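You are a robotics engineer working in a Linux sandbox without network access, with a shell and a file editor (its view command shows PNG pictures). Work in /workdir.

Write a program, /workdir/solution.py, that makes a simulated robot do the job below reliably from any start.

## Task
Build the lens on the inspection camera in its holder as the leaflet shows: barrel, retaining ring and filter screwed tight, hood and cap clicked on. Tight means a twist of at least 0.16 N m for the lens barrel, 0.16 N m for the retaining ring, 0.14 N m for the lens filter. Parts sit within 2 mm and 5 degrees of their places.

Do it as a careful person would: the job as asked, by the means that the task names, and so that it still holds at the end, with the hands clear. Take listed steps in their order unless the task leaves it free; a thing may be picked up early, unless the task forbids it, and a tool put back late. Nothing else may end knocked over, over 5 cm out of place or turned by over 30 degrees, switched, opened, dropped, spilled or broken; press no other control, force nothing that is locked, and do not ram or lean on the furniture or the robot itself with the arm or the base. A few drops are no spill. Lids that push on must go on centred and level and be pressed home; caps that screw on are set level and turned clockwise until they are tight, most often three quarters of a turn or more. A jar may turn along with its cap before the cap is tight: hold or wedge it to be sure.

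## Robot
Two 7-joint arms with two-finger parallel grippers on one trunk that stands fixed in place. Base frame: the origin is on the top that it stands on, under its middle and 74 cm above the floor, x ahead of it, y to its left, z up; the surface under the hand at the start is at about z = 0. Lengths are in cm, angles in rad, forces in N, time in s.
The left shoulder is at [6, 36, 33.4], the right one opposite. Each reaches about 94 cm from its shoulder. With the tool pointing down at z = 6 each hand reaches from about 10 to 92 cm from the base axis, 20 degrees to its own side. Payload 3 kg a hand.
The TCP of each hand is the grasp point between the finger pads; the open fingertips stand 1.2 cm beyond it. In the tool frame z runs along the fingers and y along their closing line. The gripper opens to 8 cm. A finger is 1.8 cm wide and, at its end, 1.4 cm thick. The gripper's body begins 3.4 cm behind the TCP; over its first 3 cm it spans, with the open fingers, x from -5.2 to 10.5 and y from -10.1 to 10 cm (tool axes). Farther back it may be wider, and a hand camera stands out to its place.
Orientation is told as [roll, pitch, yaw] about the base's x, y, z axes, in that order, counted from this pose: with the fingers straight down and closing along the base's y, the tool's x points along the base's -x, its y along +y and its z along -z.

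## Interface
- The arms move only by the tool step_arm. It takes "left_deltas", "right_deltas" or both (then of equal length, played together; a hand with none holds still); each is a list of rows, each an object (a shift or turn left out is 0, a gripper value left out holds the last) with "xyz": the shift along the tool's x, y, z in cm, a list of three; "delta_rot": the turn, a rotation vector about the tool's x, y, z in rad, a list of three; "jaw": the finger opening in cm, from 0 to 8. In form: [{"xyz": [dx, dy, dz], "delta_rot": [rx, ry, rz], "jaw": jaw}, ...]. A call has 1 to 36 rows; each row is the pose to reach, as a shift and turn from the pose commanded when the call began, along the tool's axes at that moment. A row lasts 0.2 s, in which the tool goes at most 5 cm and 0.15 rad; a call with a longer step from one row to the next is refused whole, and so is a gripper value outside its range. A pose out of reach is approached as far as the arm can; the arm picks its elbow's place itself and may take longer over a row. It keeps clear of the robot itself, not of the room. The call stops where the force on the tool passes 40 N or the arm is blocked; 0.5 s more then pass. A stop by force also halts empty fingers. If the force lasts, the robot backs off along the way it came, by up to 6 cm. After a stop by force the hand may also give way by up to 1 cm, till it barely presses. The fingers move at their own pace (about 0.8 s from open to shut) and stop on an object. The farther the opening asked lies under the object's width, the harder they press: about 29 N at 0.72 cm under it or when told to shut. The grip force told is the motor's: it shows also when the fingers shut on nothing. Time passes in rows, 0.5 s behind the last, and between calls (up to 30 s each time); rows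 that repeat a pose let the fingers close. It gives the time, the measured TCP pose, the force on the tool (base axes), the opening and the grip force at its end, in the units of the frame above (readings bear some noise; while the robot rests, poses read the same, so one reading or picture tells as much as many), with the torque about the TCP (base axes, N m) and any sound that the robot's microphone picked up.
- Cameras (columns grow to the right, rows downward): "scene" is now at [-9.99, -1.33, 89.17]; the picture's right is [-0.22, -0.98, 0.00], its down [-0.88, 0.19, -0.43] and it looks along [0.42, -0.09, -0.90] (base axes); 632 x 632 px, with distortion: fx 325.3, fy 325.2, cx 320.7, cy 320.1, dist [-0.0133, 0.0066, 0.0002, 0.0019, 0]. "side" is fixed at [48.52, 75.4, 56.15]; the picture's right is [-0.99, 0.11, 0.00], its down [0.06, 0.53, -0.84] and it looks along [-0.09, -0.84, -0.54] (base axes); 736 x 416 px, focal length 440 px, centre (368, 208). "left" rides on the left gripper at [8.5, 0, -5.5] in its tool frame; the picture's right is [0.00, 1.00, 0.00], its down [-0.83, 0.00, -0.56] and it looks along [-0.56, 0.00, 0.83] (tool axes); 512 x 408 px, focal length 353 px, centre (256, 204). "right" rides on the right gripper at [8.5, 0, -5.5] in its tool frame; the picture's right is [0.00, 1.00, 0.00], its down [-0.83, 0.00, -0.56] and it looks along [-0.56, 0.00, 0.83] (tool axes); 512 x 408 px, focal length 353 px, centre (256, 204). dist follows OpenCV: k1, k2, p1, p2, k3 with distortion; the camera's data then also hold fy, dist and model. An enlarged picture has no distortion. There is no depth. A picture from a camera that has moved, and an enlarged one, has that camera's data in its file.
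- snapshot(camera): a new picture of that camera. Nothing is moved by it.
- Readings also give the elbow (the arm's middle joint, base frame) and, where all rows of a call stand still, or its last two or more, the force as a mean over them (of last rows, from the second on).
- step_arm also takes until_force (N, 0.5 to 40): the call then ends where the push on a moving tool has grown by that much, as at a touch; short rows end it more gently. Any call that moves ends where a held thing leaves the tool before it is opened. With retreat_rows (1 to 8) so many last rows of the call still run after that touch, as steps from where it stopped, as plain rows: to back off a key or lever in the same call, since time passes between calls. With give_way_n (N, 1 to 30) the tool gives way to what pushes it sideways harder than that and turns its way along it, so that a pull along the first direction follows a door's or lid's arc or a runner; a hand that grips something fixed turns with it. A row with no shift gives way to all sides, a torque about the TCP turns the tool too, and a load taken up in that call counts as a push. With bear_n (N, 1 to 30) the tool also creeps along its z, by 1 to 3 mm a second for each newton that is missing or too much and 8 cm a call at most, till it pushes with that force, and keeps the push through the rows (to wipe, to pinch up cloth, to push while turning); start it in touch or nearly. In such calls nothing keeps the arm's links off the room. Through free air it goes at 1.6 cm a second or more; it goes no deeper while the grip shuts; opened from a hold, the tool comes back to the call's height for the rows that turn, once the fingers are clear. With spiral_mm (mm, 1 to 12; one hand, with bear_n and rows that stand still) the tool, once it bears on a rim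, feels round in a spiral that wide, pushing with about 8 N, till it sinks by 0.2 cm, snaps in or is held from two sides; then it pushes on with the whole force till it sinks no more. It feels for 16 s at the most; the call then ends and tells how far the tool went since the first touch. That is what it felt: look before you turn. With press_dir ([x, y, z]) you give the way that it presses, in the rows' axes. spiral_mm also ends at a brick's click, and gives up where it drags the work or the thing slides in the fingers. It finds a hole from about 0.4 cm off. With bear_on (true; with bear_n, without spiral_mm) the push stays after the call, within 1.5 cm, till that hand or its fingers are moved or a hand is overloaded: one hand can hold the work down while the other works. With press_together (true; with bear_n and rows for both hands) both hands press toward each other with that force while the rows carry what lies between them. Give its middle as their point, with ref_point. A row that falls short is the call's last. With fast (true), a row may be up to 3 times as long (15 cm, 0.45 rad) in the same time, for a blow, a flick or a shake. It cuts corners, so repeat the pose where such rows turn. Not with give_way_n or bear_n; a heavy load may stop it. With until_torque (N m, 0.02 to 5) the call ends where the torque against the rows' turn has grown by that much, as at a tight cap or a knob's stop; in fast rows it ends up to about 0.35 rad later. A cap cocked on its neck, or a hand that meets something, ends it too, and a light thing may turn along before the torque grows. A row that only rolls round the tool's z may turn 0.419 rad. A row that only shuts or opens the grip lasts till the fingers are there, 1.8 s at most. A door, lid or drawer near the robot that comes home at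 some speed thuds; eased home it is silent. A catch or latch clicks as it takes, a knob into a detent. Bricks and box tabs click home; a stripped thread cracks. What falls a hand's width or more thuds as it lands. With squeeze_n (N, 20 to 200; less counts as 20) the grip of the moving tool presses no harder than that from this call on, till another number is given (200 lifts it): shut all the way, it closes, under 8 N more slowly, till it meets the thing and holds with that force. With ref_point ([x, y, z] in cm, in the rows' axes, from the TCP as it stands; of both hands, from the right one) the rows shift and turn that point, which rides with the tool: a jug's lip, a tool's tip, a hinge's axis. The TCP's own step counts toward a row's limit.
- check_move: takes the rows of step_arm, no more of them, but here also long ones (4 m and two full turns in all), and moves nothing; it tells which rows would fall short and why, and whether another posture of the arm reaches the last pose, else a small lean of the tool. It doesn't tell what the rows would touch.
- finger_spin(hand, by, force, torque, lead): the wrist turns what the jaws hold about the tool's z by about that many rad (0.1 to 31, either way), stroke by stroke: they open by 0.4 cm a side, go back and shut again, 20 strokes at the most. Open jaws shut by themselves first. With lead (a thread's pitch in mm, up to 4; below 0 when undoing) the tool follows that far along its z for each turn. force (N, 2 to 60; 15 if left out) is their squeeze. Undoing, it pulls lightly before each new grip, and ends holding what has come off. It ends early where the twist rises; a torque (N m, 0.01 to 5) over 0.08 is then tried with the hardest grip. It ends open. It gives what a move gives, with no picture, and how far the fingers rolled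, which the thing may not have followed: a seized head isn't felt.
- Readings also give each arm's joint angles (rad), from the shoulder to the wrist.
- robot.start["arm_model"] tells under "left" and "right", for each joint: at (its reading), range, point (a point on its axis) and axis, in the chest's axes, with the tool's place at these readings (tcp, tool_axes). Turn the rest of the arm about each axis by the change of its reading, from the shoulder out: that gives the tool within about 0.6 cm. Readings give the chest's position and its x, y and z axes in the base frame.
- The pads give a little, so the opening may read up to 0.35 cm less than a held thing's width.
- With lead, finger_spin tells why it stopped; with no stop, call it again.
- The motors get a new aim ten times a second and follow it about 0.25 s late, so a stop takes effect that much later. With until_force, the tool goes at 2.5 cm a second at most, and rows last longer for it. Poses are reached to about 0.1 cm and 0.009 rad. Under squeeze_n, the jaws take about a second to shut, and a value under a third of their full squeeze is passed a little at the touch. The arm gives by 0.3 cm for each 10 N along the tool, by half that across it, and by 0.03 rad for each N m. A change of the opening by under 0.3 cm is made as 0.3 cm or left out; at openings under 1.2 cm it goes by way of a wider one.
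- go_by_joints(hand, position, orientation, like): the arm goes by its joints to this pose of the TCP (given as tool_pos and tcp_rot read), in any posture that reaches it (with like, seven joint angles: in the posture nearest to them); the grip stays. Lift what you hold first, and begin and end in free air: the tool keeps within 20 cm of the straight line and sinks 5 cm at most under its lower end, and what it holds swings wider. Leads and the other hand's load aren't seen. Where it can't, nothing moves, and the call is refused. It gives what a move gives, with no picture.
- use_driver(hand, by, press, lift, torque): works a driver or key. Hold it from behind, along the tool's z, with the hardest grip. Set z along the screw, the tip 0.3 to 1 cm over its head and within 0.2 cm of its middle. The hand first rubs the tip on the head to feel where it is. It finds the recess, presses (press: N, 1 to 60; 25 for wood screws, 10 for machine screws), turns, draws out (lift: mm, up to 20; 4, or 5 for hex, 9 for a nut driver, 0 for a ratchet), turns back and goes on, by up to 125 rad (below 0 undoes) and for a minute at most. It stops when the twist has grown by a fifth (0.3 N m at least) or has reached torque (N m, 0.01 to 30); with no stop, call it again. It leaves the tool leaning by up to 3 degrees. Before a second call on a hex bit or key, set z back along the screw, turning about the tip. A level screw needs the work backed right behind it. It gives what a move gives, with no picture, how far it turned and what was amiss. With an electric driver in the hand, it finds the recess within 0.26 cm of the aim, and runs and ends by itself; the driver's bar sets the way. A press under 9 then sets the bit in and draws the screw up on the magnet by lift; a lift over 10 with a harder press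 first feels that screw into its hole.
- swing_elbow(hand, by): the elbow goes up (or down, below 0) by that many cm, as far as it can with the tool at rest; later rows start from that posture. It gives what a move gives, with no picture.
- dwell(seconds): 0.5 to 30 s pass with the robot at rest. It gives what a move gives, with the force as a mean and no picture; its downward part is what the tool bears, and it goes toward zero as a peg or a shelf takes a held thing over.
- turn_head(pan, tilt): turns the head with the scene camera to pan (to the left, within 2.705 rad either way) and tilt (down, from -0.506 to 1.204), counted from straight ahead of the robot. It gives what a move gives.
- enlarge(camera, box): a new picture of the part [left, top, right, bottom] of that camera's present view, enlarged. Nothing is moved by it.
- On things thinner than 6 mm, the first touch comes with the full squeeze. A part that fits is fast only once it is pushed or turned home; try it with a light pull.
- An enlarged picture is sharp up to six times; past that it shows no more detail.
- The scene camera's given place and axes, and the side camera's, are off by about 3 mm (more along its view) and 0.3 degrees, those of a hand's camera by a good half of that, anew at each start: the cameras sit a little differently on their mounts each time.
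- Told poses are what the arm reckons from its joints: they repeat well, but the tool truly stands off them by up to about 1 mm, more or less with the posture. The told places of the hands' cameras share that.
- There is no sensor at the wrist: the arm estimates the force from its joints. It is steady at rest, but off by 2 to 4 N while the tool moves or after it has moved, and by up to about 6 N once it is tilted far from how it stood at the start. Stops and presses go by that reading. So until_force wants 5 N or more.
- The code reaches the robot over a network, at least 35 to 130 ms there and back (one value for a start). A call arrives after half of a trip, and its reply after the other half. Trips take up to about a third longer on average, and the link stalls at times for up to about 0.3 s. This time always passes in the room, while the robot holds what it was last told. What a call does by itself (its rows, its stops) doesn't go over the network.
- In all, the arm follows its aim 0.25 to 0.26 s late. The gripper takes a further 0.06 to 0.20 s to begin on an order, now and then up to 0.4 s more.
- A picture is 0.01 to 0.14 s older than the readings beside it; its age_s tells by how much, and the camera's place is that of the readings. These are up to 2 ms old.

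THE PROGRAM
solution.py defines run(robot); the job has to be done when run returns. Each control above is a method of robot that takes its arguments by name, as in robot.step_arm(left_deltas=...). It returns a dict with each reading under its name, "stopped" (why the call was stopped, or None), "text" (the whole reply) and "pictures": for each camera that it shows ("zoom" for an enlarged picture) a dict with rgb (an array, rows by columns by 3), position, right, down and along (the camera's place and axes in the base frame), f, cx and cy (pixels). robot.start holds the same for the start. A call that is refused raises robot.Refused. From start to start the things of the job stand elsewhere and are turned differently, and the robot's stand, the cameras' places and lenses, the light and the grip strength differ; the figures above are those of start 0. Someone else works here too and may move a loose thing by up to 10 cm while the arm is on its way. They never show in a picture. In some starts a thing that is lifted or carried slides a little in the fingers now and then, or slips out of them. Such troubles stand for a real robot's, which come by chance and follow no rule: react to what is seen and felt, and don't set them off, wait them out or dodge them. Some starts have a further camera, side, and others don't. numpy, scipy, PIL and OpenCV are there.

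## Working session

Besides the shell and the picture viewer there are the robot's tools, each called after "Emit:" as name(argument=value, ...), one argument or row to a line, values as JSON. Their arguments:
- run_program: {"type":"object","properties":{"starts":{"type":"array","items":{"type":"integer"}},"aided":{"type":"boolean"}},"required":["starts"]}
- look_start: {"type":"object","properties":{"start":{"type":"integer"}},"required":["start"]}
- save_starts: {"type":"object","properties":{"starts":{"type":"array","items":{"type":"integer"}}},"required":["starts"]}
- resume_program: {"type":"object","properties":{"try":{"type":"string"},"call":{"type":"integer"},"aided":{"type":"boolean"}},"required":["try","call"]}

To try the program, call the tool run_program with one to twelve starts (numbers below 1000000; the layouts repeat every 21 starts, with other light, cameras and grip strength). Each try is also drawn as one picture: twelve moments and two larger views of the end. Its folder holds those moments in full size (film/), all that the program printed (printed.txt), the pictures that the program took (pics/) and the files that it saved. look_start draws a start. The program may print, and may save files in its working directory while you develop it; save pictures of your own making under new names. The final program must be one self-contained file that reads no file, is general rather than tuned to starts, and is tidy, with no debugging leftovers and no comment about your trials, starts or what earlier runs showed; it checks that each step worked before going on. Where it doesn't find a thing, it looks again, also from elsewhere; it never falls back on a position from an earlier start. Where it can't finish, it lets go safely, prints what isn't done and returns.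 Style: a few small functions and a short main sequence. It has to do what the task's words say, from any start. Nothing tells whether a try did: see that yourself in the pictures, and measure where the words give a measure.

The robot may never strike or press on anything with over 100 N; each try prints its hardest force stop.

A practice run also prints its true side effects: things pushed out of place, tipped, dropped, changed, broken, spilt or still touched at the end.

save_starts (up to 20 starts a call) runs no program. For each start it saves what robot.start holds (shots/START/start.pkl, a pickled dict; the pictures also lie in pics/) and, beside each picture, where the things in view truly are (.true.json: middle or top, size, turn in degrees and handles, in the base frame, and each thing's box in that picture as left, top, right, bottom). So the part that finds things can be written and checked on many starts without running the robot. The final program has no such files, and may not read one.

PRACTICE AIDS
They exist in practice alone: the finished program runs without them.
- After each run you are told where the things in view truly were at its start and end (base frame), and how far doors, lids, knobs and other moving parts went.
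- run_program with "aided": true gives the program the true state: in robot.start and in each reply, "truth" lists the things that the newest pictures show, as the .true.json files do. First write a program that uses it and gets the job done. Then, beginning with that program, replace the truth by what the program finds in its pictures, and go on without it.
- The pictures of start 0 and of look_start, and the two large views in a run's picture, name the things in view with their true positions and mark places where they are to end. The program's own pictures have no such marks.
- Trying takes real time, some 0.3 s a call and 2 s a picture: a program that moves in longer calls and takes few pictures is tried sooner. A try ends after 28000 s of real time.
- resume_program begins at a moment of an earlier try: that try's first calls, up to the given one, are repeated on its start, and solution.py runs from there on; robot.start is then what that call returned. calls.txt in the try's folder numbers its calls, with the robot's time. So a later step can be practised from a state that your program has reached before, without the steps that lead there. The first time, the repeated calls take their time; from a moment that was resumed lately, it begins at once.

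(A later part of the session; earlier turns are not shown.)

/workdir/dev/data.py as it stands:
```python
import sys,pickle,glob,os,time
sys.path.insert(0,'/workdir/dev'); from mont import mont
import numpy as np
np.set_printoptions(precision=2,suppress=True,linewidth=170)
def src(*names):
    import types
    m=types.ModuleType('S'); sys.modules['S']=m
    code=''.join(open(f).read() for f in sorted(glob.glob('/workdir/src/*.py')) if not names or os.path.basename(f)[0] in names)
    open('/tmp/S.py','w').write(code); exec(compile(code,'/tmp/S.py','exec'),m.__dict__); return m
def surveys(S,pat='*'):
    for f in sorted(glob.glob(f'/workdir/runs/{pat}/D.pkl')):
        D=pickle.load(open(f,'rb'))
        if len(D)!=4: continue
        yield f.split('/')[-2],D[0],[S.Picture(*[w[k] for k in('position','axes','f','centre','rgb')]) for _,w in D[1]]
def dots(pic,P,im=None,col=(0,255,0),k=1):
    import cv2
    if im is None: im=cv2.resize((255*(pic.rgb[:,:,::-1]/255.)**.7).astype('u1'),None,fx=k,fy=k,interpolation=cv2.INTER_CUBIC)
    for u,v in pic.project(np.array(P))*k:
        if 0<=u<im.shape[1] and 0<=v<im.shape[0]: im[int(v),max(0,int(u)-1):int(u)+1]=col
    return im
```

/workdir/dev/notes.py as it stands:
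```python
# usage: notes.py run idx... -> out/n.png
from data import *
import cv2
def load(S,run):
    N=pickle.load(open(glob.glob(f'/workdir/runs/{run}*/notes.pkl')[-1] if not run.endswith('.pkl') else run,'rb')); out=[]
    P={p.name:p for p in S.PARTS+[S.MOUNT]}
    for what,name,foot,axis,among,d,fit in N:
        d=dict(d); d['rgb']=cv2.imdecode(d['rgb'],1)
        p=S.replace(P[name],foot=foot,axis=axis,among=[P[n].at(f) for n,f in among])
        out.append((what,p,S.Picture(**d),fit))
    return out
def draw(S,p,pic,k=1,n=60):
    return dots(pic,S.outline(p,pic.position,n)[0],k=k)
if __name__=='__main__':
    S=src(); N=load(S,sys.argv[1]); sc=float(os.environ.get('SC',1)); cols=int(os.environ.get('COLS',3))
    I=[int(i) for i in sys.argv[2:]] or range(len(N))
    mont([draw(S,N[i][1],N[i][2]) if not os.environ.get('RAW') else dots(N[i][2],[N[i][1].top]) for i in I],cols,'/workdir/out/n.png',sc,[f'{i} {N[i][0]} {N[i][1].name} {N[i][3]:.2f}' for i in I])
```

Emit:
run_program(
  starts=[24,25,26,27],
  aided=true,
)

```text
start 24: the program ran to its end; ended at 1121 s after 738 calls; force stops 0; side effects: none; picture: runs/042_start24/film.png
truly, at the start (base frame, cm): rear lens cell middle [50.2, 36.2, 0.7], turned -101.0 degrees; short spacer middle [43.3, 5.2, 0.6], turned -111.0 degrees; second lens cell middle [18.7, 5.4, 0.8], turned 57.0 degrees; aperture stop middle [40.8, 50.2, 0.7], turned -17.0 degrees; third lens cell middle [25.6, 36.5, 1.5], turned 4.0 degrees; long spacer middle [26.8, 21.1, 1.7], turned 158.0 degrees; front lens cell middle [35.5, 19.8, 1.6], turned 114.0 degrees; iris ring middle [26.1, -15.0, 1.5], turned 150.0 degrees; scale ring middle [8.3, -20.7, 0.6], turned -92.0 degrees; focus ring middle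 [37.3, -41.2, 1.8], turned 179.0 degrees; lens barrel middle [38.3, -29.3, 3.0], turned -92.0 degrees; retaining ring middle [35.4, -8.4, 1.8], turned 63.0 degrees; lens filter middle [30.3, -24.4, 1.5], turned 14.0 degrees; lens hood middle [37.9, -19.0, 2.1], turned 98.0 degrees; dust cap middle [18.8, 20.8, 0.7], turned -147.0 degrees; leaflet middle [59.2, 3.0, 13.3], turned -85.0 degrees
truly, at the end (base frame, cm): rear lens cell middle [30.8, 7.2, 5.5], turned -150.0 degrees; short spacer middle [30.7, 7.2, 6.4], turned -141.0 degrees; second lens cell middle [30.7, 7.2, 7.4], turned 48.0 degrees; aperture stop middle [30.8, 7.2, 8.4], turned -138.0 degrees; third lens cell middle [30.8, 7.2, 9.4], turned 141.0 degrees; long spacer middle [30.9, 7.2, 10.6], turned 136.0 degrees; front lens cell middle [30.9, 7.2, 11.9], turned 118.0 degrees; iris ring middle [30.8, 7.2, 6.0], turned 110.0 degrees; scale ring middle [30.8, 7.2, 7.3], turned -53.0 degrees; focus ring middle [30.8, 7.2, 9.7], turned -111.0 degrees; lens barrel middle [30.8, 7.2, 8.5], turned -69.0 degrees; retaining ring middle [30.8, 7.2, 12.7], turned 81.0 degrees; lens filter middle [30.8, 7.2, 13.8], turned 44.0 degrees; lens hood middle [30.8, 7.2, 15.4], turned 148.0 degrees; dust cap middle [30.8, 7.2, 16.9], turned -77.0 degrees; kit tray middle [32.0, -17.3, 0.9], turned -90.0 degrees
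located 46 [] []
put down 1.57 [-0. -0. -1.] [27.99 -8.03  3.54] axis [ 0.9   0.44 -0.04] fall 0
put down 0.0 [-0.39  0.79 -0.46] [28.05 -8.16  7.52] axis [-0.  0.  1.] fall 0
put down 0.0 [ 0.06 -0.42 -0.91] [ 13.92 -20.03   1.79] axis [ 0. -0.  1.] fall 0
END calls 736 real 1969 cpu 173

start 25: the program ran to its end; ended at 2056 s after 1190 calls; force stops 0; side effects: none; picture: runs/042_start25/film.png
truly, at the start (base frame, cm): rear lens cell middle [28.6, 42.8, 0.7], turned 123.0 degrees; short spacer middle [24.8, 18.7, 1.4], turned -74.0 degrees; second lens cell middle [55.3, 30.4, 0.8], turned -1.0 degrees; aperture stop middle [55.6, 24.0, 0.7], turned -75.0 degrees; third lens cell middle [40.3, -4.5, 0.7], turned 88.0 degrees; long spacer middle [7.8, 11.0, 0.9], turned 160.0 degrees; front lens cell middle [31.3, 21.2, 1.6], turned -90.0 degrees; iris ring middle [12.5, -11.8, 0.7], turned 50.0 degrees; scale ring middle [41.3, -50.3, 0.6], turned 79.0 degrees; focus ring middle [37.5, -33.0, 2.6], turned -84.0 degrees; lens barrel middle [50.9, -30.8, 2.2], turned 40.0 degrees; retaining ring middle [30.5, -14.5, 1.8], turned -135.0 degrees; lens filter middle [27.2, -28.6, 1.5], turned 101.0 degrees; lens hood middle [21.4, -4.1, 1.3], turned -129.0 degrees; dust cap middle [38.6, 8.5, 1.5], turned 2.0 degrees; leaflet middle [57.9, -2.6, 13.3], turned -92.0 degrees
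truly, at the end (base frame, cm): rear lens cell middle [30.8, -2.8, 5.5], turned 50.0 degrees; short spacer middle [30.8, -2.8, 6.4], turned -130.0 degrees; second lens cell middle [30.8, -2.8, 7.4], turned -56.0 degrees; aperture stop middle [30.8, -2.8, 8.4], turned -41.0 degrees; third lens cell middle [30.8, -2.8, 9.4], turned 5.0 degrees; long spacer middle [30.8, -2.8, 10.6], turned -133.0 degrees; front lens cell middle [30.8, -2.9, 11.9], turned -112.0 degrees; iris ring middle [30.8, -2.8, 6.0], turned 122.0 degrees; scale ring middle [30.8, -2.8, 7.3], turned 154.0 degrees; focus ring middle [30.8, -2.8, 9.7], turned -40.0 degrees; lens barrel middle [30.8, -2.8, 8.5], turned -95.0 degrees; retaining ring middle [30.8, -2.8, 12.7], turned -162.0 degrees; lens filter middle [30.8, -2.8, 13.8], turned 133.0 degrees; lens hood middle [30.8, -2.8, 15.4], turned 166.0 degrees; dust cap middle [30.8, -2.8, 16.9], turned -18.0 degrees; kit tray middle [32.0, -27.3, 0.9], turned -90.0 degrees
located 47 [] []
put down -1.05 [ 0.1  -0.29 -0.95] [55.96 26.07  1.86] axis [ 0. -0.  1.] fall 0
TROUBLE 330 the left arm was stopped: stopped (left hand): the held thing left the tool; the commanded pose is now the measured one
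located 39 [] [('aperture stop', array([ 48.12, -33.16,   1.7 ]), array([0.74, 0.67, 0.  ]), np.float64(0.65))]
put down 1.57 [ 0.  0. -1.] [ 56.01 -35.99   2.23] axis [-0.   -1.   -0.04] fall 0
TROUBLE 453 the aperture stop is not where it was
located 40 [] [('aperture stop', array([53.34, 26.33,  0.65]), array([0., 0., 1.]), np.float64(0.49))]
put down 2.62 [ 0.78  0.41 -0.46] [ 55.99 -38.     6.24] axis [0. 0. 1.] fall 0
TROUBLE 769 the iris ring does not go in
put down 0.0 [ 0.03  0.08 -1.  ] [29.94 19.91  2.66] axis [-0. -0.  1.] fall 0
TROUBLE 973 the lens is out of reach
put down -0.0 [-0.   -0.01 -1.  ] [ 31.98 -20.02   3.44] axis [0. 0. 1.] fall 0
TROUBLE 1006 the lens hood is not where it was
located 32 [] [('lens hood', array([ 32.43, -28.83,   2.1 ]), array([0., 0., 1.]), np.float64(0.63))]
put down -0.0 [ 0.01 -0.   -1.  ] [34.06 13.99  2.98] axis [-0.  0.  1.] fall 0
END calls 1181 real 3018 cpu 795

start 26: the program ran to its end; ended at 1454 s after 959 calls; force stops 0; side effects: none; picture: runs/042_start26/film.png
truly, at the start (base frame, cm): rear lens cell middle [30.3, 27.6, 1.5], turned 149.0 degrees; short spacer middle [47.7, 39.4, 0.6], turned -151.0 degrees; second lens cell middle [36.2, 54.5, 0.8], turned 100.0 degrees; aperture stop middle [38.2, 4.6, 0.7], turned 177.0 degrees; third lens cell middle [21.1, 26.0, 1.5], turned -73.0 degrees; long spacer middle [22.7, 44.7, 1.7], turned 66.0 degrees; front lens cell middle [40.1, 25.1, 0.8], turned -158.0 degrees; iris ring middle [31.8, -20.8, 1.5], turned -64.0 degrees; scale ring middle [14.0, -11.8, 0.6], turned 174.0 degrees; focus ring middle [31.7, -8.0, 2.6], turned 93.0 degrees; lens barrel middle [35.3, -39.6, 2.2], turned -13.0 degrees; retaining ring middle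 [11.1, 12.7, 1.0], turned 115.0 degrees; lens filter middle [22.7, -4.6, 1.5], turned 31.0 degrees; lens hood middle [44.9, -24.3, 1.3], turned 94.0 degrees; dust cap middle [10.5, 21.3, 0.7], turned -79.0 degrees; leaflet middle [54.6, 8.0, 13.3], turned -92.0 degrees
truly, at the end (base frame, cm): rear lens cell middle [25.8, 7.2, 5.5], turned 142.0 degrees; short spacer middle [25.9, 7.3, 6.4], turned 172.0 degrees; second lens cell middle [25.8, 7.3, 7.4], turned 13.0 degrees; aperture stop middle [25.8, 7.3, 8.4], turned 100.0 degrees; third lens cell middle [25.8, 7.3, 9.4], turned -136.0 degrees; long spacer middle [25.8, 7.3, 10.6], turned -11.0 degrees; front lens cell middle [25.8, 7.2, 11.9], turned 155.0 degrees; iris ring middle [25.8, 7.2, 6.0], turned -29.0 degrees; scale ring middle [25.8, 7.3, 7.3], turned -122.0 degrees; focus ring middle [25.8, 7.2, 9.7], turned 109.0 degrees; lens barrel middle [25.8, 7.2, 8.5], turned 117.0 degrees; retaining ring middle [25.8, 7.2, 12.7], turned 150.0 degrees; lens filter middle [25.8, 7.2, 13.8], turned 6.0 degrees; lens hood middle [25.8, 7.2, 15.4], turned 139.0 degrees; dust cap middle [25.8, 7.2, 16.9], turned -131.0 degrees; kit tray middle [26.8, 32.4, 0.9], turned -91.0 degrees
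located 50 [] []
TROUBLE 402 the fingers missed the long spacer
located 41 [] [('long spacer', array([22.67, 46.1 ,  1.7 ]), array([0., 0., 1.]), np.float64(0.62))]
put down -1.05 [-0.57 -0.66 -0.5 ] [ 38.01 -41.97   6.25] axis [0. 0. 1.] fall 0
TROUBLE 691 the scale ring did not go home
put down 0.0 [ 0.18  0.24 -0.95] [25.98 -9.99  2.75] axis [-0. -0.  1.] fall 0
END calls 900 real 2335 cpu 411

start 27: the program ran to its end; ended at 1304 s after 834 calls; force stops 0; side effects: none; picture: runs/042_start27/film.png
truly, at the start (base frame, cm): rear lens cell middle [41.7, 51.6, 0.7], turned 137.0 degrees; short spacer middle [49.6, 38.2, 0.6], turned 164.0 degrees; second lens cell middle [36.9, 27.8, 1.6], turned -56.0 degrees; aperture stop middle [45.2, 23.7, 0.7], turned -3.0 degrees; third lens cell middle [10.5, 9.6, 0.7], turned -72.0 degrees; long spacer middle [19.6, 43.6, 0.9], turned -157.0 degrees; front lens cell middle [26.1, 22.4, 1.6], turned 146.0 degrees; scale ring middle [39.7, -31.7, 1.4], turned 179.0 degrees; focus ring middle [37.8, -22.0, 2.6], turned -128.0 degrees; lens barrel middle [39.2, -6.7, 3.0], turned 57.0 degrees; retaining ring middle [43.3, 5.4, 1.0], turned -172.0 degrees; lens filter middle [31.7, -5.7, 1.5], turned 2.0 degrees; lens hood middle [18.2, -8.2, 1.3], turned 173.0 degrees; dust cap middle [20.8, 8.6, 0.7], turned -53.0 degrees; leaflet middle [59.5, -1.1, 13.3], turned -89.0 degrees; kit tray middle [32.0, 31.2, 0.9], turned -90.0 degrees
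truly, at the end (base frame, cm): rear lens cell middle [30.8, 7.2, 5.5], turned 48.0 degrees; short spacer middle [30.8, 7.1, 6.4], turned 115.0 degrees; second lens cell middle [30.8, 7.1, 7.4], turned -95.0 degrees; aperture stop middle [30.7, 7.2, 8.4], turned -44.0 degrees; third lens cell middle [30.7, 7.2, 9.4], turned -33.0 degrees; long spacer middle [30.7, 7.2, 10.6], turned -34.0 degrees; front lens cell middle [30.8, 7.1, 11.9], turned 113.0 degrees; iris ring middle [30.8, 7.2, 6.0], turned 85.0 degrees; scale ring middle [30.8, 7.2, 7.3], turned 56.0 degrees; focus ring middle [30.8, 7.2, 9.7], turned -86.0 degrees; lens barrel middle [30.8, 7.2, 8.5], turned -156.0 degrees; retaining ring middle [30.8, 7.2, 12.7], turned -143.0 degrees; lens filter middle [30.8, 7.2, 13.8], turned -59.0 degrees; lens hood middle [30.8, 7.2, 15.4], turned -167.0 degrees; dust cap middle [30.8, 7.2, 16.9], turned -14.0 degrees; kit tray middle [35.3, -18.0, 0.9], turned -92.0 degrees
located 46 [] []
TROUBLE 347 the lens is out of reach
put down -0.0 [-0. -0. -1.] [34.1  21.99  2.67] axis [0. 0. 1.] fall 0
put down -0.0 [ 0.13  0.12 -0.98] [30.08 54.08  1.7 ] axis [-0. -0.  1.] fall 0
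put down -2.09 [ 0.88  0.06 -0.46] [ 37.96 -11.95   7.01] axis [-0. -0.  1.] fall 0
put down -0.0 [ 0.07 -0.3  -0.95] [ 18.05 -18.     1.95] axis [ 0. -0.  1.] fall 0
put down -1.05 [-0.24 -0.26 -0.93] [ 40.03 -43.96   1.69] axis [-0. -0.  1.] fall 0
END calls 828 real 2184 cpu 256
```

```bash
cd /workdir && show(){ grep -n -B$3 -A$4 "TROUBLE $2" runs/042_start$1/log.txt | cut -c1-250; echo ======; }; show 25 330 6 22; show 25 769 12 8; show 25 973 8 14
```

```text
62-take aperture stop left twist -0.85 z [ 0.  0. -1.] jaw 4.8 awkward 0.0 [56.  26.   1.8]
63-  [31] inspect aperture stop 0.57 [-0.04 -0.05  0.  ] [0. 0. 1.] | true [56.0, 26.0] [0.0, 1.3] 0 seen [55.96 25.95] 0.0
64-  [32] inspect aperture stop 0.6 [0.03 0.04 0.  ] [0. 0. 1.] | true [56.0, 26.0] [0.0, 1.3] 0 seen [56.   25.99] 0.0
65-  down [-0.04  0.01  0.02]
66-  gap 3.33 22.4
67-   ! 330 go_by_joints stopped (left hand): the held thing left the tool; the commanded pose is now the measured one
68:TROUBLE 330 the left arm was stopped: stopped (left hand): the held thing left the tool; the commanded pose is now the measured one
69-located 39 [] [('aperture stop', array([ 48.12, -33.16,   1.7 ]), array([0.74, 0.67, 0.  ]), np.float64(0.65))]
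70-take lens barrel right twist -0.58 z [ 0.  0. -1.] jaw 6.18 awkward 5.97 [ 50.84 -30.84   2.24]
71-  [33] inspect lens barrel 0.57 [0.01 0.12 0.  ] [ 0.77  0.63 -0.04] | true [50.9, -30.8] [-0.3, 4.8] 93 seen [ 50.88 -30.75] 2.43
72-  [34] inspect lens barrel 0.61 [ 0.02 -0.02 -0.  ] [ 0.77  0.64 -0.04] | true [50.9, -30.8] [-0.3, 4.8] 93 seen [ 50.9  -30.76] 2.43
73-  down [ 0.04 -0.05 -0.04]
74-  gap 4.03 22.8
75-  [35] held lens barrel 0.5 [0.01 0.01 0.03] [ 0.04 -0.24  0.7 ] | free 0.5 [0.01 0.01 0.03] [ 0.04 -0.24  0.7 ] gap 4.03 | true [50.9, -30.8] [2.2, 7.3] 93 seen [ 50.96 -30.78] 4.99
76-  [36] held lens barrel 0.52 [-0.02 -0.    0.02] [-0.04 -0.04 -0.87] | free 0.56 [-0.06 -0.01 -0.  ] [ 0.05 -0.44  0.69] gap 4.03 | true [56.0, -35.9] [1.7, 6.7] 92 seen [ 55.99 -36.04] 4.35
77-put down 1.57 [ 0.  0. -1.] [ 56.01 -35.99   2.23] axis [-0.   -1.   -0.04] fall 0
78-   ! 441 step_arm stopped in row 8 (right hand): touch
79-  set [ 0.08 -0.03 -0.01]
80-take aperture stop right twist -0.67 z [ 0.19  0.17 -0.97] jaw 4.8 awkward 5.64 [ 48.1  -33.17   1.7 ]
81-  [37] inspect aperture stop 0.0 [-0.06  0.08  0.  ] [0.83 0.55 0.  ] | true [53.4, 26.5] [0.0, 1.3] 0 seen [ 48.12 -33.16] 1.7
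82-TROUBLE 453 the aperture stop is not where it was
83-located 40 [] [('aperture stop', array([53.34, 26.33,  0.65]), array([0., 0., 1.]), np.float64(0.49))]
84-take aperture stop left twist -0.5 z [ 0.  0. -1.] jaw 4.8 awkward 0.0 [53.34 26.33  1.8 ]
85-  [38] inspect aperture stop 0.59 [0.   0.07 0.  ] [0. 0. 1.] | true [53.4, 26.5] [0.0, 1.3] 0 seen [53.35 26.4 ] 0.0
86-  [39] inspect aperture stop 0.57 [0.03 0.01 0.  ] [0. 0. 1.] | true [53.4, 26.5] [0.0, 1.3] 0 seen [53.37 26.41] 0.0
87-  down [-0.04 -0.02  0.04]
88-  gap 3.27 21.1
89-  [40] held aperture stop 0.54 [0.36 0.16 0.03] [-1.49 -2.79  0.09] | free 0.71 [-0.02  0.04  0.36] [0.23 0.12 0.  ] gap 3.23 | true [35.2, -5.2] [9.3, 10.6] 0 seen [34.89 -4.96] 9.63
90-  [41] top second lens cell 0.81 [ 0.09 -0.04 -0.  ] | true [30.9, -2.9] [6.6, 8.2] 0 seen [30.86 -2.88] 6.6
======
154-  [68] inspect iris ring 0.69 [-0.01  0.01  0.  ] [0. 0. 1.] | true [12.5, -11.8] [0.0, 1.4] 0 seen [ 12.46 -11.84] 0.0
155-  down [-0.01  0.02 -0.02]
156-  gap 4.62 21.1
157-  refused [21.41  8.75 17.02] [ 0.51  0.07  0.86  2.55  1.71  0.07 -1.85]
158-  [69] held iris ring 0.54 [0.04 0.07 0.02] [ 1.97 -0.07  0.04] | free 0.58 [0.01 0.07 0.05] [ 2.02 -0.17  0.04] gap 4.62 | true [33.8, 1.1] [14.1, 15.5] 0 seen [33.77  1.12] 14.16
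159-  [70] top lens barrel 0.54 [-0.03 -0.01 -0.  ] | true [30.8, -2.8] [4.4, 12.6] 0 seen [30.78 -2.85] 4.4
160-   ! 767 step_arm stopped in row 12 (right hand): touch
161-  lowered [0.01 0.09 6.37] True [-1.9  1.4  0. ] gap 4.62
162-   ! 768 step_arm stopped in row 4 (right hand): touch
163-  lowered [0.01 0.09 6.37] True [-1.9  1.3  0.1] gap 4.62
164-   ! 769 step_arm stopped in row 4 (right hand): touch
165-  lowered [0.01 0.1  6.34] True [-2.2  1.5 -0.8] gap 4.62
166:TROUBLE 769 the iris ring does not go in
167-  [71] held iris ring 0.35 [-0.02 -0.05 -0.02] [-2.53  0.76 -0.03] | free 0.55 [ 0.1  -0.03 -0.  ] [-6.78  0.14  0.15] gap 4.62 | true [30.8, -2.8] [14.6, 17.0] 8 seen [30.87 -2.77] 15.09
168-  [72] held iris ring 0.5 [-0.07 -0.04 -0.02] [-0.05  0.2   0.  ] | free 0.57 [-0.23 -0.12  0.13] [ 0.13  0.5  -0.01] gap 4.62 | true [30.0, 20.0] [2.8, 4.4] 2 seen [30.03 20.01] 2.84
169-put down 0.0 [ 0.03  0.08 -1.  ] [29.94 19.91  2.66] axis [-0. -0.  1.] fall 0
170-   ! 780 step_arm stopped in row 8 (right hand): touch
171-  set [0.01 0.02 0.01]
172-take iris ring right twist 1.34 z [ 0.  0. -1.] jaw 6.2 awkward 0.0 [30.  20.   2.7]
173-  [73] inspect iris ring 0.76 [-0.   -0.06  0.  ] [0. 0. 1.] | true [30.0, 20.0] [0.8, 2.2] 0 seen [30.   19.94] 0.8
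174-  [74] inspect iris ring 0.6 [0.03 0.03 0.  ] [0. 0. 1.] | true [30.0, 20.0] [0.8, 2.2] 0 seen [30.03 19.96] 0.8
======
229-   ! 937 finger_spin the twist at the wrist rose to the torque asked for
230-  spin 5.86 4 [0.04 0.02 0.  ] [-0.4 -0.1]
231-STATE 13 call 937 clock 1712.6
232-take lens hood right twist 0.42 z [ 0.  0. -1.] jaw 6.8 awkward 0.0 [21.33 -4.28  2.6 ]
233-  [98] inspect lens hood 0.65 [0.12 0.15 0.  ] [0. 0. 1.] | true [21.4, -4.1] [0.0, 2.6] 0 seen [21.46 -4.12] 0.0
234-  [99] inspect lens hood 0.66 [-0.  0.  0.] [0. 0. 1.] | true [21.4, -4.1] [0.0, 2.6] 0 seen [21.45 -4.12] 0.0
235-  down [-0.02 -0.02  0.01]
236-  gap 5.28 21.6
237:TROUBLE 973 the lens is out of reach
238-  [100] held lens hood 0.6 [-0.04  0.01  0.05] [ 0.3  -0.29  0.  ] | free 0.61 [-0.01  0.01 -0.05] [1.19 0.02 0.01] gap 5.28 | true [21.4, -4.1] [4.5, 7.1] 0 seen [21.47 -4.08] 4.48
239-  refused [ 31.94 -20.03   5.45] [ 0.21  0.4   0.47  2.48  2.6  -0.36 -2.53]
240-  [101] held lens hood 0.59 [ 0.04  0.01 -0.01] [-0.07  0.02 -0.  ] | free 0.64 [ 0.04  0.01 -0.01] [-0.08 -0.14  0.  ] gap 5.28 | true [32.0, -20.0] [2.8, 5.5] 0 seen [ 32.01 -20.05] 2.8
241-put down -0.0 [-0.   -0.01 -1.  ] [ 31.98 -20.02   3.44] axis [0. 0. 1.] fall 0
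242-   ! 989 step_arm stopped in row 8 (right hand): touch
243-  set [-0.02 -0.09  0.  ]
244-take lens hood left twist 0.09 z [ 0.  0. -1.] jaw 6.8 awkward 0.0 [ 32.  -20.    3.4]
245-  [102] inspect lens hood 0.66 [-0.08 -0.14  0.  ] [0. 0. 1.] | true [31.9, -20.1] [0.8, 3.4] 0 seen [ 31.92 -20.14] 0.8
246-  [103] inspect lens hood 0.0 [0. 0. 0.] [0. 0. 1.] | true [32.4, -28.4] [0.8, 3.4] 0 seen [ 31.92 -20.14] 0.8
247-TROUBLE 1006 the lens hood is not where it was
248-located 32 [] [('lens hood', array([ 32.43, -28.83,   2.1 ]), array([0., 0., 1.]), np.float64(0.63))]
249-take lens hood right twist -1.13 z [ 0.  0. -1.] jaw 6.8 awkward 0.0 [ 32.43 -28.83   3.4 ]
250-  [104] inspect lens hood 0.62 [0.   0.07 0.  ] [0. 0. 1.] | true [32.4, -28.8] [0.8, 3.4] 0 seen [ 32.43 -28.76] 0.8
251-  [105] inspect lens hood 0.7 [0.04 0.01 0.  ] [0. 0. 1.] | true [32.4, -28.8] [0.8, 3.4] 0 seen [ 32.47 -28.74] 0.8
======
```

```bash
cd /workdir && show(){ grep -n -B$3 -A$4 "TROUBLE $2" runs/042_start$1/log.txt | cut -c1-250; echo ======; }; show 26 402 6 6; show 26 691 16 8; show 27 347 8 10; grep -c refused runs/042*/log.txt; grep -h "spin\|press\|snap" runs/042*/log.txt | cut -c1-150
```

```text
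126-STATE 5 call 388 clock 376.4
127-take long spacer left twist 2.59 z [ 0.  0. -1.] jaw 8 awkward 0.0 [22.98 46.51  2.6 ]
128-  [37] inspect long spacer 0.69 [-0.28  0.17  0.  ] [0. 0. 1.] | true [22.7, 44.7] [0.8, 2.6] 0 seen [22.7  44.73] 0.8
129-  [38] inspect long spacer 0.72 [-0.02  0.03  0.  ] [0. 0. 1.] | true [22.7, 44.7] [0.8, 2.6] 0 seen [22.68 44.76] 0.8
130-  down [0.02 0.02 0.06]
131-  gap 4.37 23.4
132:TROUBLE 402 the fingers missed the long spacer
133-located 41 [] [('long spacer', array([22.67, 46.1 ,  1.7 ]), array([0., 0., 1.]), np.float64(0.62))]
134-take long spacer left twist -0.72 z [ 0.  0. -1.] jaw 4.8 awkward 0.0 [22.67 46.1   2.6 ]
135-  [39] inspect long spacer 0.69 [0.02 0.08 0.  ] [0. 0. 1.] | true [22.7, 46.1] [0.8, 2.6] 0 seen [22.69 46.18] 0.8
136-  [40] inspect long spacer 0.7 [0.01 0.01 0.  ] [0. 0. 1.] | true [22.7, 46.1] [0.8, 2.6] 0 seen [22.7  46.19] 0.8
137-   ! 510 step_arm stopped in row 6 (left hand): touch
138-  down [-0.02  0.04  0.31]
======
189-  lowered [-0.02  0.05  2.5 ] False [-1.5  0.3 -1.3] gap 4.62
190-  [62] seat iris ring 0.75 [-0.03  0.05  0.08] [-1.   -1.13] | true [25.8, 7.2] [5.3, 6.7] 0 seen [25.75  7.24] 5.38
191-STATE 9 call 652 clock 965.5
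192-take scale ring right twist 1.25 z [ 0.  0. -1.] jaw 6.1 awkward 0.0 [ 14.15 -11.84   1.7 ]
193-  [63] inspect scale ring 0.84 [-0.17  0.02  0.  ] [0. 0. 1.] | true [14.0, -11.8] [0.0, 1.2] 0 seen [ 13.99 -11.82] 0.0
194-  [64] inspect scale ring 0.82 [-0.01  0.    0.  ] [0. 0. 1.] | true [14.0, -11.8] [0.0, 1.2] 0 seen [ 13.98 -11.82] 0.0
195-  down [ 0.04 -0.02  0.01]
196-  gap 4.62 23.4
197-  refused [20.28  0.9  10.6 ] [ 1.03  0.06  0.29  2.76  1.12  0.16 -0.39]
198-  [65] held scale ring 0.59 [-0.   -0.05 -0.04] [1.44 0.47 0.02] | free 0.6 [ 0.02 -0.04 -0.06] [1.41 0.38 0.01] gap 4.62 | true [27.8, 11.7] [14.1, 15.4] 0 seen [27.8  11.69] 14.2
199-  [66] top lens barrel 0.61 [ 0.01  0.02 -0.  ] | true [25.8, 7.2] [4.4, 12.6] 0 seen [25.8   7.22] 4.4
200-  lowered [-0.02  0.02  1.39] False [-2.6  0.8 -1. ] gap 4.62
201-  [67] seat scale ring 0.19 [-0.07  0.02  0.09] [-0.83 -1.75] | true [25.7, 7.2] [6.7, 7.9] 0 seen [25.71  7.2 ] 6.79
202-  [68] seat scale ring 0.41 [-0.27 -0.19  0.32] [-1.51 -1.83] | true [25.7, 7.2] [6.7, 7.9] 0 seen [25.51  6.99] 7.02
203-  [69] seat scale ring 0.58 [-0.07 -0.04  0.29] [-3.17 -2.15] | true [25.7, 7.2] [6.7, 7.9] 0 seen [25.69  7.14] 6.99
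204-  gap 4.03 25.3
205:TROUBLE 691 the scale ring did not go home
206-  [70] seat scale ring 0.24 [-0.11 -0.1   0.4 ] [-1.85 -4.18] | true [25.7, 7.2] [6.7, 7.9] 0 seen [25.67  7.06] 7.1
207-  [71] seat scale ring 0.34 [-0.12 -0.05 -0.04] [-1.72 -1.53] | true [25.7, 7.2] [6.7, 7.9] 0 seen [25.66  7.13] 6.66
208-STATE 10 call 697 clock 1023.8
209-take focus ring right twist -0.04 z [ 0.  0. -1.] jaw 6.22 awkward 0.0 [31.65 -8.    3.8 ]
210-  [72] inspect focus ring 0.76 [ 0.04 -0.02  0.  ] [0. 0. 1.] | true [31.7, -8.0] [0.8, 4.4] 0 seen [31.69 -8.02] 0.8
211-  [73] inspect focus ring 0.74 [-0.01 -0.    0.  ] [0. 0. 1.] | true [31.7, -8.0] [0.8, 4.4] 0 seen [31.68 -8.02] 0.8
212-  down [-0.09  0.02 -0.02]
213-  gap 4.73 24.8
======
56-  lowered [-0.    0.02 -0.07] False [ 0.8 -0.7  2.9] gap 3.32
57-  [31] seat aperture stop 0.66 [-0.02 -0.05  0.03] [-0.51  0.71] | true [30.8, 7.2] [7.8, 9.1] 0 seen [30.75  7.21] 7.83
58-STATE 4 call 304 clock 304.8
59-take third lens cell left twist -0.69 z [ 0.  0. -1.] jaw 4.8 awkward 0.0 [10.43  9.57  1.8 ]
60-  [32] inspect third lens cell 0.7 [0.04 0.08 0.  ] [0. 0. 1.] | true [10.5, 9.6] [0.0, 1.4] 0 seen [10.47  9.65] 0.0
61-  [33] inspect third lens cell 0.7 [-0.04 -0.05  0.  ] [0. 0. 1.] | true [10.5, 9.6] [0.0, 1.4] 0 seen [10.43  9.6 ] 0.0
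62-  down [-0.04  0.01 -0.02]
63-  gap 3.28 23.9
64:TROUBLE 347 the lens is out of reach
65-  [34] held third lens cell 0.73 [ 0.07  0.02 -0.01] [ 0.36 -0.07 -0.  ] | free 0.74 [ 0.07  0.02 -0.01] [ 0.32 -0.09 -0.  ] gap 3.28 | true [10.5, 9.6] [4.6, 6.0] 1 seen [10.49  9.63] 4.6
66-  refused [32.35  6.64 13.68] [ 1.46  0.07 -0.89  2.68 -1.81 -0.16  1.3 ]
67-  refused [49.38 37.73 16.33] [ 0.31 -0.06 -0.45  2.74 -0.9   0.2   0.65]
68-  [35] held third lens cell 0.78 [ 0.02 -0.05 -0.01] [ 0.22 -0.16  0.  ] | free 0.79 [ 0.02 -0.05 -0.02] [ 0.17 -0.2   0.  ] gap 3.28 | true [34.0, 22.0] [2.7, 4.2] 0 seen [33.99 22.02] 2.76
69-put down -0.0 [-0. -0. -1.] [34.1  21.99  2.67] axis [0. 0. 1.] fall 0
70-   ! 364 step_arm stopped in row 8 (left hand): touch
71-  set [0.03 0.05 0.02]
72-take third lens cell left twist -0.06 z [ 0.  0. -1.] jaw 4.8 awkward 0.0 [34.  22.   2.6]
73-  [36] inspect third lens cell 0.75 [0.05 0.02 0.  ] [0. 0. 1.] | true [34.1, 22.0] [0.8, 2.2] 0 seen [34.05 22.02] 0.8
74-  [37] inspect third lens cell 0.74 [0.   0.01 0.  ] [0. 0. 1.] | true [34.1, 22.0] [0.8, 2.2] 0 seen [34.05 22.03] 0.8
======
runs/042_start24/log.txt:2
runs/042_start25/log.txt:9
runs/042_start26/log.txt:59
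runs/042_start27/log.txt:6
  spin 13.0 6 [-0.01  0.08 -0.14] [-0.5 -0.3]
   ! 487 finger_spin the twist at the wrist rose to the torque asked for
  spin 11.82 7 [-0.03  0.09 -0.14] [ 0.2 -0.5]
  spin 13.0 6 [ 0.02  0.01 -0.3 ] [-1.2 -0.6]
   ! 630 finger_spin the twist at the wrist rose to the torque asked for
  spin 11.89 6 [-0.01  0.02 -0.2 ] [-0.2 -0.9]
  spin 13.0 6 [ 0.04  0.04 -0.2 ] [-1.2 -0.2]
   ! 665 finger_spin the twist at the wrist rose to the torque asked for
  spin 5.88 4 [ 0.02  0.07 -0.09] [ 0.  -0.9]
   ~ 696 heard: snap
  press [0.08 0.04 0.02] [-1.8  1.4  1.4] True
   ~ 732 heard: snap
  press [0.06 0.02 0.09] [-0.3  1.1  0.2] True
  spin 13.0 6 [ 0.11  0.1  -0.23] [ 0.7 -1.7]
   ! 732 finger_spin the twist at the wrist rose to the torque asked for
  spin 11.87 6 [ 0.    0.09 -0.19] [0.2 0.2]
  spin 13.0 6 [ 0.04 -0.08 -0.24] [ 1.7 -0.5]
   ! 900 finger_spin the twist at the wrist rose to the torque asked for
  spin 11.87 6 [ 0.03 -0.04 -0.23] [0.5 0.2]
  spin 13.0 6 [ 0.02 -0.05 -0.23] [ 1.2 -0.8]
   ! 937 finger_spin the twist at the wrist rose to the torque asked for
  spin 5.86 4 [0.04 0.02 0.  ] [-0.4 -0.1]
   ~ 1119 heard: snap
  press [0.03 0.01 0.02] [-0.8  1.6  1.2] True
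   ~ 1176 heard: snap
  press [ 0.06 -0.03  0.12] [-0.1  0.9  1.3] True
  spin 13.0 6 [ 0.02 -0.02 -0.2 ] [-1.   0.2]
   ! 619 finger_spin the twist at the wrist rose to the torque asked for
  spin 12.25 6 [-0.03  0.21  0.02] [-0.2  0.3]
  spin 13.0 6 [-0.03 -0.02 -0.2 ] [ 0.9 -0.7]
   ! 765 finger_spin the twist at the wrist rose to the torque asked for
  spin 11.68 6 [-0.03 -0.01 -0.25] [0.2 0. ]
  spin 13.0 6 [-0.06 -0.01 -0.24] [1.2 0.7]
   ! 800 finger_spin the twist at the wrist rose to the torque asked for
  spin 5.88 4 [-0.04  0.03 -0.15] [-0.7  0.3]
   ~ 832 heard: snap
  press [-0.    0.04  0.05] [-0.9  0.   1.8] True
   ~ 896 heard: snap
  press [-0.    0.02  0.12] [-0.6  0.2  4. ] True
  spin 13.0 6 [ 0.08  0.17 -0.1 ] [ 0.  -0.5]
   ! 543 finger_spin the twist at the wrist rose to the torque asked for
  spin 11.82 7 [ 0.12  0.18 -0.06] [ 0.  -0.4]
  spin 13.0 6 [ 0.01 -0.01 -0.22] [0.  0.5]
   ! 720 finger_spin the twist at the wrist rose to the torque asked for
  spin 11.87 6 [-0.04  0.07 -0.18] [-1.6  0.2]
  spin 13.0 6 [-0.01 -0.   -0.2 ] [0.4 0.2]
   ! 754 finger_spin the twist at the wrist rose to the torque asked for
  spin 5.88 4 [-0.01  0.04 -0.09] [-0.2  0. ]
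   ~ 789 heard: snap
  press [ 0.05 -0.05 -0.02] [1.6 0.  3.1] True
   ~ 824 heard: snap
  press [0.02 0.03 0.12] [1.3 3.7 1.2] True
```

```bash
cd /workdir && grep -n "refused\|^take\|^put\|STATE" runs/042_start26/log.txt | cut -c1-150 | sed -n '28,120p'; python3 dev/notes.py 042_start26 37 38 40 67 68 69
```

```text
78:  refused [21.11 25.69 10.1 ] [ 1.33  0.57  0.    1.89  0.    0.68 -1.81]
79:  refused [21.11 25.69 10.1 ] [ 1.33  0.57  0.    1.89 -0.    0.68 -1.81]
80:  refused [21.11 25.69 10.1 ] [ 1.33  0.58  0.    1.88 -0.    0.68 -1.81]
81:  refused [21.11 25.69 10.1 ] [ 1.33  0.57  0.    1.89  0.    0.68 -1.81]
82:  refused [21.11 25.69 10.1 ] [ 1.33  0.57  0.    1.89 -0.    0.68 -1.81]
83:  refused [21.11 25.69 10.1 ] [ 1.33  0.58  0.    1.88 -0.    0.68 -1.46]
84:  refused [21.11 25.69 10.1 ] [ 1.33  0.58  0.    1.88 -0.    0.68 -1.46]
85:  refused [21.11 25.69 10.1 ] [ 1.33  0.58  0.    1.88 -0.    0.68 -1.46]
86:  refused [21.11 25.69 10.1 ] [ 1.33  0.57  0.    1.89  0.    0.68 -1.46]
87:  refused [21.11 25.69 10.1 ] [ 1.33  0.57  0.    1.89 -0.    0.68 -1.46]
88:  refused [21.11 25.69 10.1 ] [ 1.33  0.58  0.    1.88 -0.    0.68 -1.46]
89:  refused [21.11 25.69 10.1 ] [ 1.33  0.57  0.    1.89  0.    0.68 -1.46]
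90:  refused [21.11 25.69 10.1 ] [ 1.33  0.57  0.    1.89 -0.    0.68 -1.46]
91:  refused [21.11 25.69 10.1 ] [ 1.33  0.58  0.    1.88 -0.    0.68 -1.64]
92:  refused [21.11 25.69 10.1 ] [ 1.33  0.58  0.    1.88 -0.    0.68 -1.64]
93:  refused [21.11 25.69 10.1 ] [ 1.33  0.57  0.    1.89  0.    0.68 -1.64]
94:  refused [21.11 25.69 10.1 ] [ 1.33  0.57  0.    1.89 -0.    0.68 -1.64]
95:  refused [21.11 25.69 10.1 ] [ 1.33  0.58  0.    1.88 -0.    0.68 -1.64]
96:  refused [21.11 25.69 10.1 ] [ 1.33  0.57  0.    1.89  0.    0.68 -1.64]
97:  refused [21.11 25.69 10.1 ] [ 1.33  0.57  0.    1.89 -0.    0.68 -1.64]
98:  refused [21.11 25.69 10.1 ] [ 1.33  0.58  0.    1.88 -0.    0.68 -1.81]
99:  refused [23.47 24.69 11.29] [ 1.28  0.55  0.02  1.9  -0.01  0.7  -1.63]
100:  refused [21.11 25.69 10.1 ] [ 1.33  0.57  0.    1.89  0.    0.68 -1.81]
101:  refused [23.46 24.69 11.29] [ 1.28  0.54  0.02  1.9  -0.01  0.7  -1.63]
102:  refused [21.11 25.69 10.1 ] [ 1.33  0.57  0.    1.89 -0.    0.68 -1.81]
103:  refused [23.48 24.68 11.29] [ 1.28  0.54  0.02  1.9  -0.01  0.7  -1.63]
104:  refused [21.11 25.69 10.1 ] [ 1.33  0.58  0.    1.88 -0.    0.68 -1.81]
105:  refused [23.47 24.69 11.29] [ 1.28  0.55  0.02  1.9  -0.01  0.7  -1.63]
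106:  refused [21.11 25.69 10.1 ] [ 1.33  0.57  0.    1.89  0.    0.68 -1.81]
107:  refused [23.46 24.69 11.29] [ 1.28  0.54  0.02  1.9  -0.01  0.7  -1.63]
108:  refused [21.11 25.69 10.1 ] [ 1.33  0.57  0.    1.89 -0.    0.68 -1.81]
109:  refused [23.48 24.68 11.29] [ 1.28  0.54  0.02  1.9  -0.01  0.7  -1.63]
110:  refused [21.11 25.69 10.1 ] [ 1.33  0.58  0.    1.88 -0.    0.68 -1.29]
111:  refused [21.11 25.69 10.1 ] [ 1.33  0.57  0.    1.89  0.    0.68 -1.29]
112:  refused [21.11 25.69 10.1 ] [ 1.33  0.57  0.    1.89 -0.    0.68 -1.29]
113:  refused [21.11 25.69 10.1 ] [ 1.33  0.58  0.    1.88 -0.    0.68 -1.29]
114:  refused [21.11 25.69 10.1 ] [ 1.33  0.57  0.    1.89  0.    0.68 -1.29]
115:  refused [21.11 25.69 10.1 ] [ 1.33  0.57  0.    1.89 -0.    0.68 -1.29]
116:take third lens cell left twist 0.68 z [ 0.  0. -1.] jaw 8 awkward 0.0 [21.11 23.74  2.6 ]
126:STATE 5 call 388 clock 376.4
127:take long spacer left twist 2.59 z [ 0.  0. -1.] jaw 8 awkward 0.0 [22.98 46.51  2.6 ]
134:take long spacer left twist -0.72 z [ 0.  0. -1.] jaw 4.8 awkward 0.0 [22.67 46.1   2.6 ]
140:  refused [38.63 42.53  9.53] [-0.52 -0.04  0.42  2.92  0.91  0.22 -1.07]
146:STATE 6 call 528 clock 699.8
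147:take front lens cell left twist 0.13 z [ 0.  0. -1.] jaw 4.8 awkward 0.0 [40.11 25.2   1.8 ]
156:STATE 7 call 556 clock 725.4
157:take lens barrel right twist -3.1 z [-0.49  0.09 -0.87] jaw 6.18 awkward 2.4 [ 37.5  -40.21   2.15]
164:put down -1.05 [-0.57 -0.66 -0.5 ] [ 38.01 -41.97   6.25] axis [0. 0. 1.] fall 0
167:take lens barrel right twist -0.19 z [ 0.  0. -1.] jaw 6.18 awkward 0.0 [ 38.  -42.    7.2]
180:STATE 8 call 619 clock 924.3
181:take iris ring right twist 0.01 z [ 0.  0. -1.] jaw 6.2 awkward 0.0 [ 31.87 -20.87   2.7 ]
186:  refused [37.93 -6.74 11.59] [ 0.51  0.12  0.36  2.68  1.15  0.09 -1.09]
191:STATE 9 call 652 clock 965.5
192:take scale ring right twist 1.25 z [ 0.  0. -1.] jaw 6.1 awkward 0.0 [ 14.15 -11.84   1.7 ]
197:  refused [20.28  0.9  10.6 ] [ 1.03  0.06  0.29  2.76  1.12  0.16 -0.39]
208:STATE 10 call 697 clock 1023.8
209:take focus ring right twist -0.04 z [ 0.  0. -1.] jaw 6.22 awkward 0.0 [31.65 -8.    3.8 ]
219:STATE 11 call 723 clock 1056.8
220:take retaining ring left twist -0.21 z [ 0.  0. -1.] jaw 6.18 awkward 0.0 [11.09 12.69  1.7 ]
233:STATE 12 call 765 clock 1219.8
234:take lens filter right twist -0.49 z [ 0.  0. -1.] jaw 5.48 awkward 0.0 [22.68 -4.61  2.25]
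247:STATE 13 call 800 clock 1344.6
248:take lens hood right twist -0.06 z [ 0.  0. -1.] jaw 6.8 awkward 0.0 [ 45.01 -24.37   2.6 ]
261:STATE 14 call 833 clock 1381.3
262:take dust cap right twist -0.6 z [-0.15  0.27 -0.95] jaw 6.78 awkward 3.63 [10.58 21.32  1.97]
269:put down 0.0 [ 0.18  0.24 -0.95] [25.98 -9.99  2.75] axis [-0. -0.  1.] fall 0
272:take dust cap right twist 0.04 z [ 0.  0. -1.] jaw 6.78 awkward 0.0 [ 26.  -10.    2.7]
285:STATE 15 call 897 clock 1450.9
286:STATE end call 897 clock 1450.9
```

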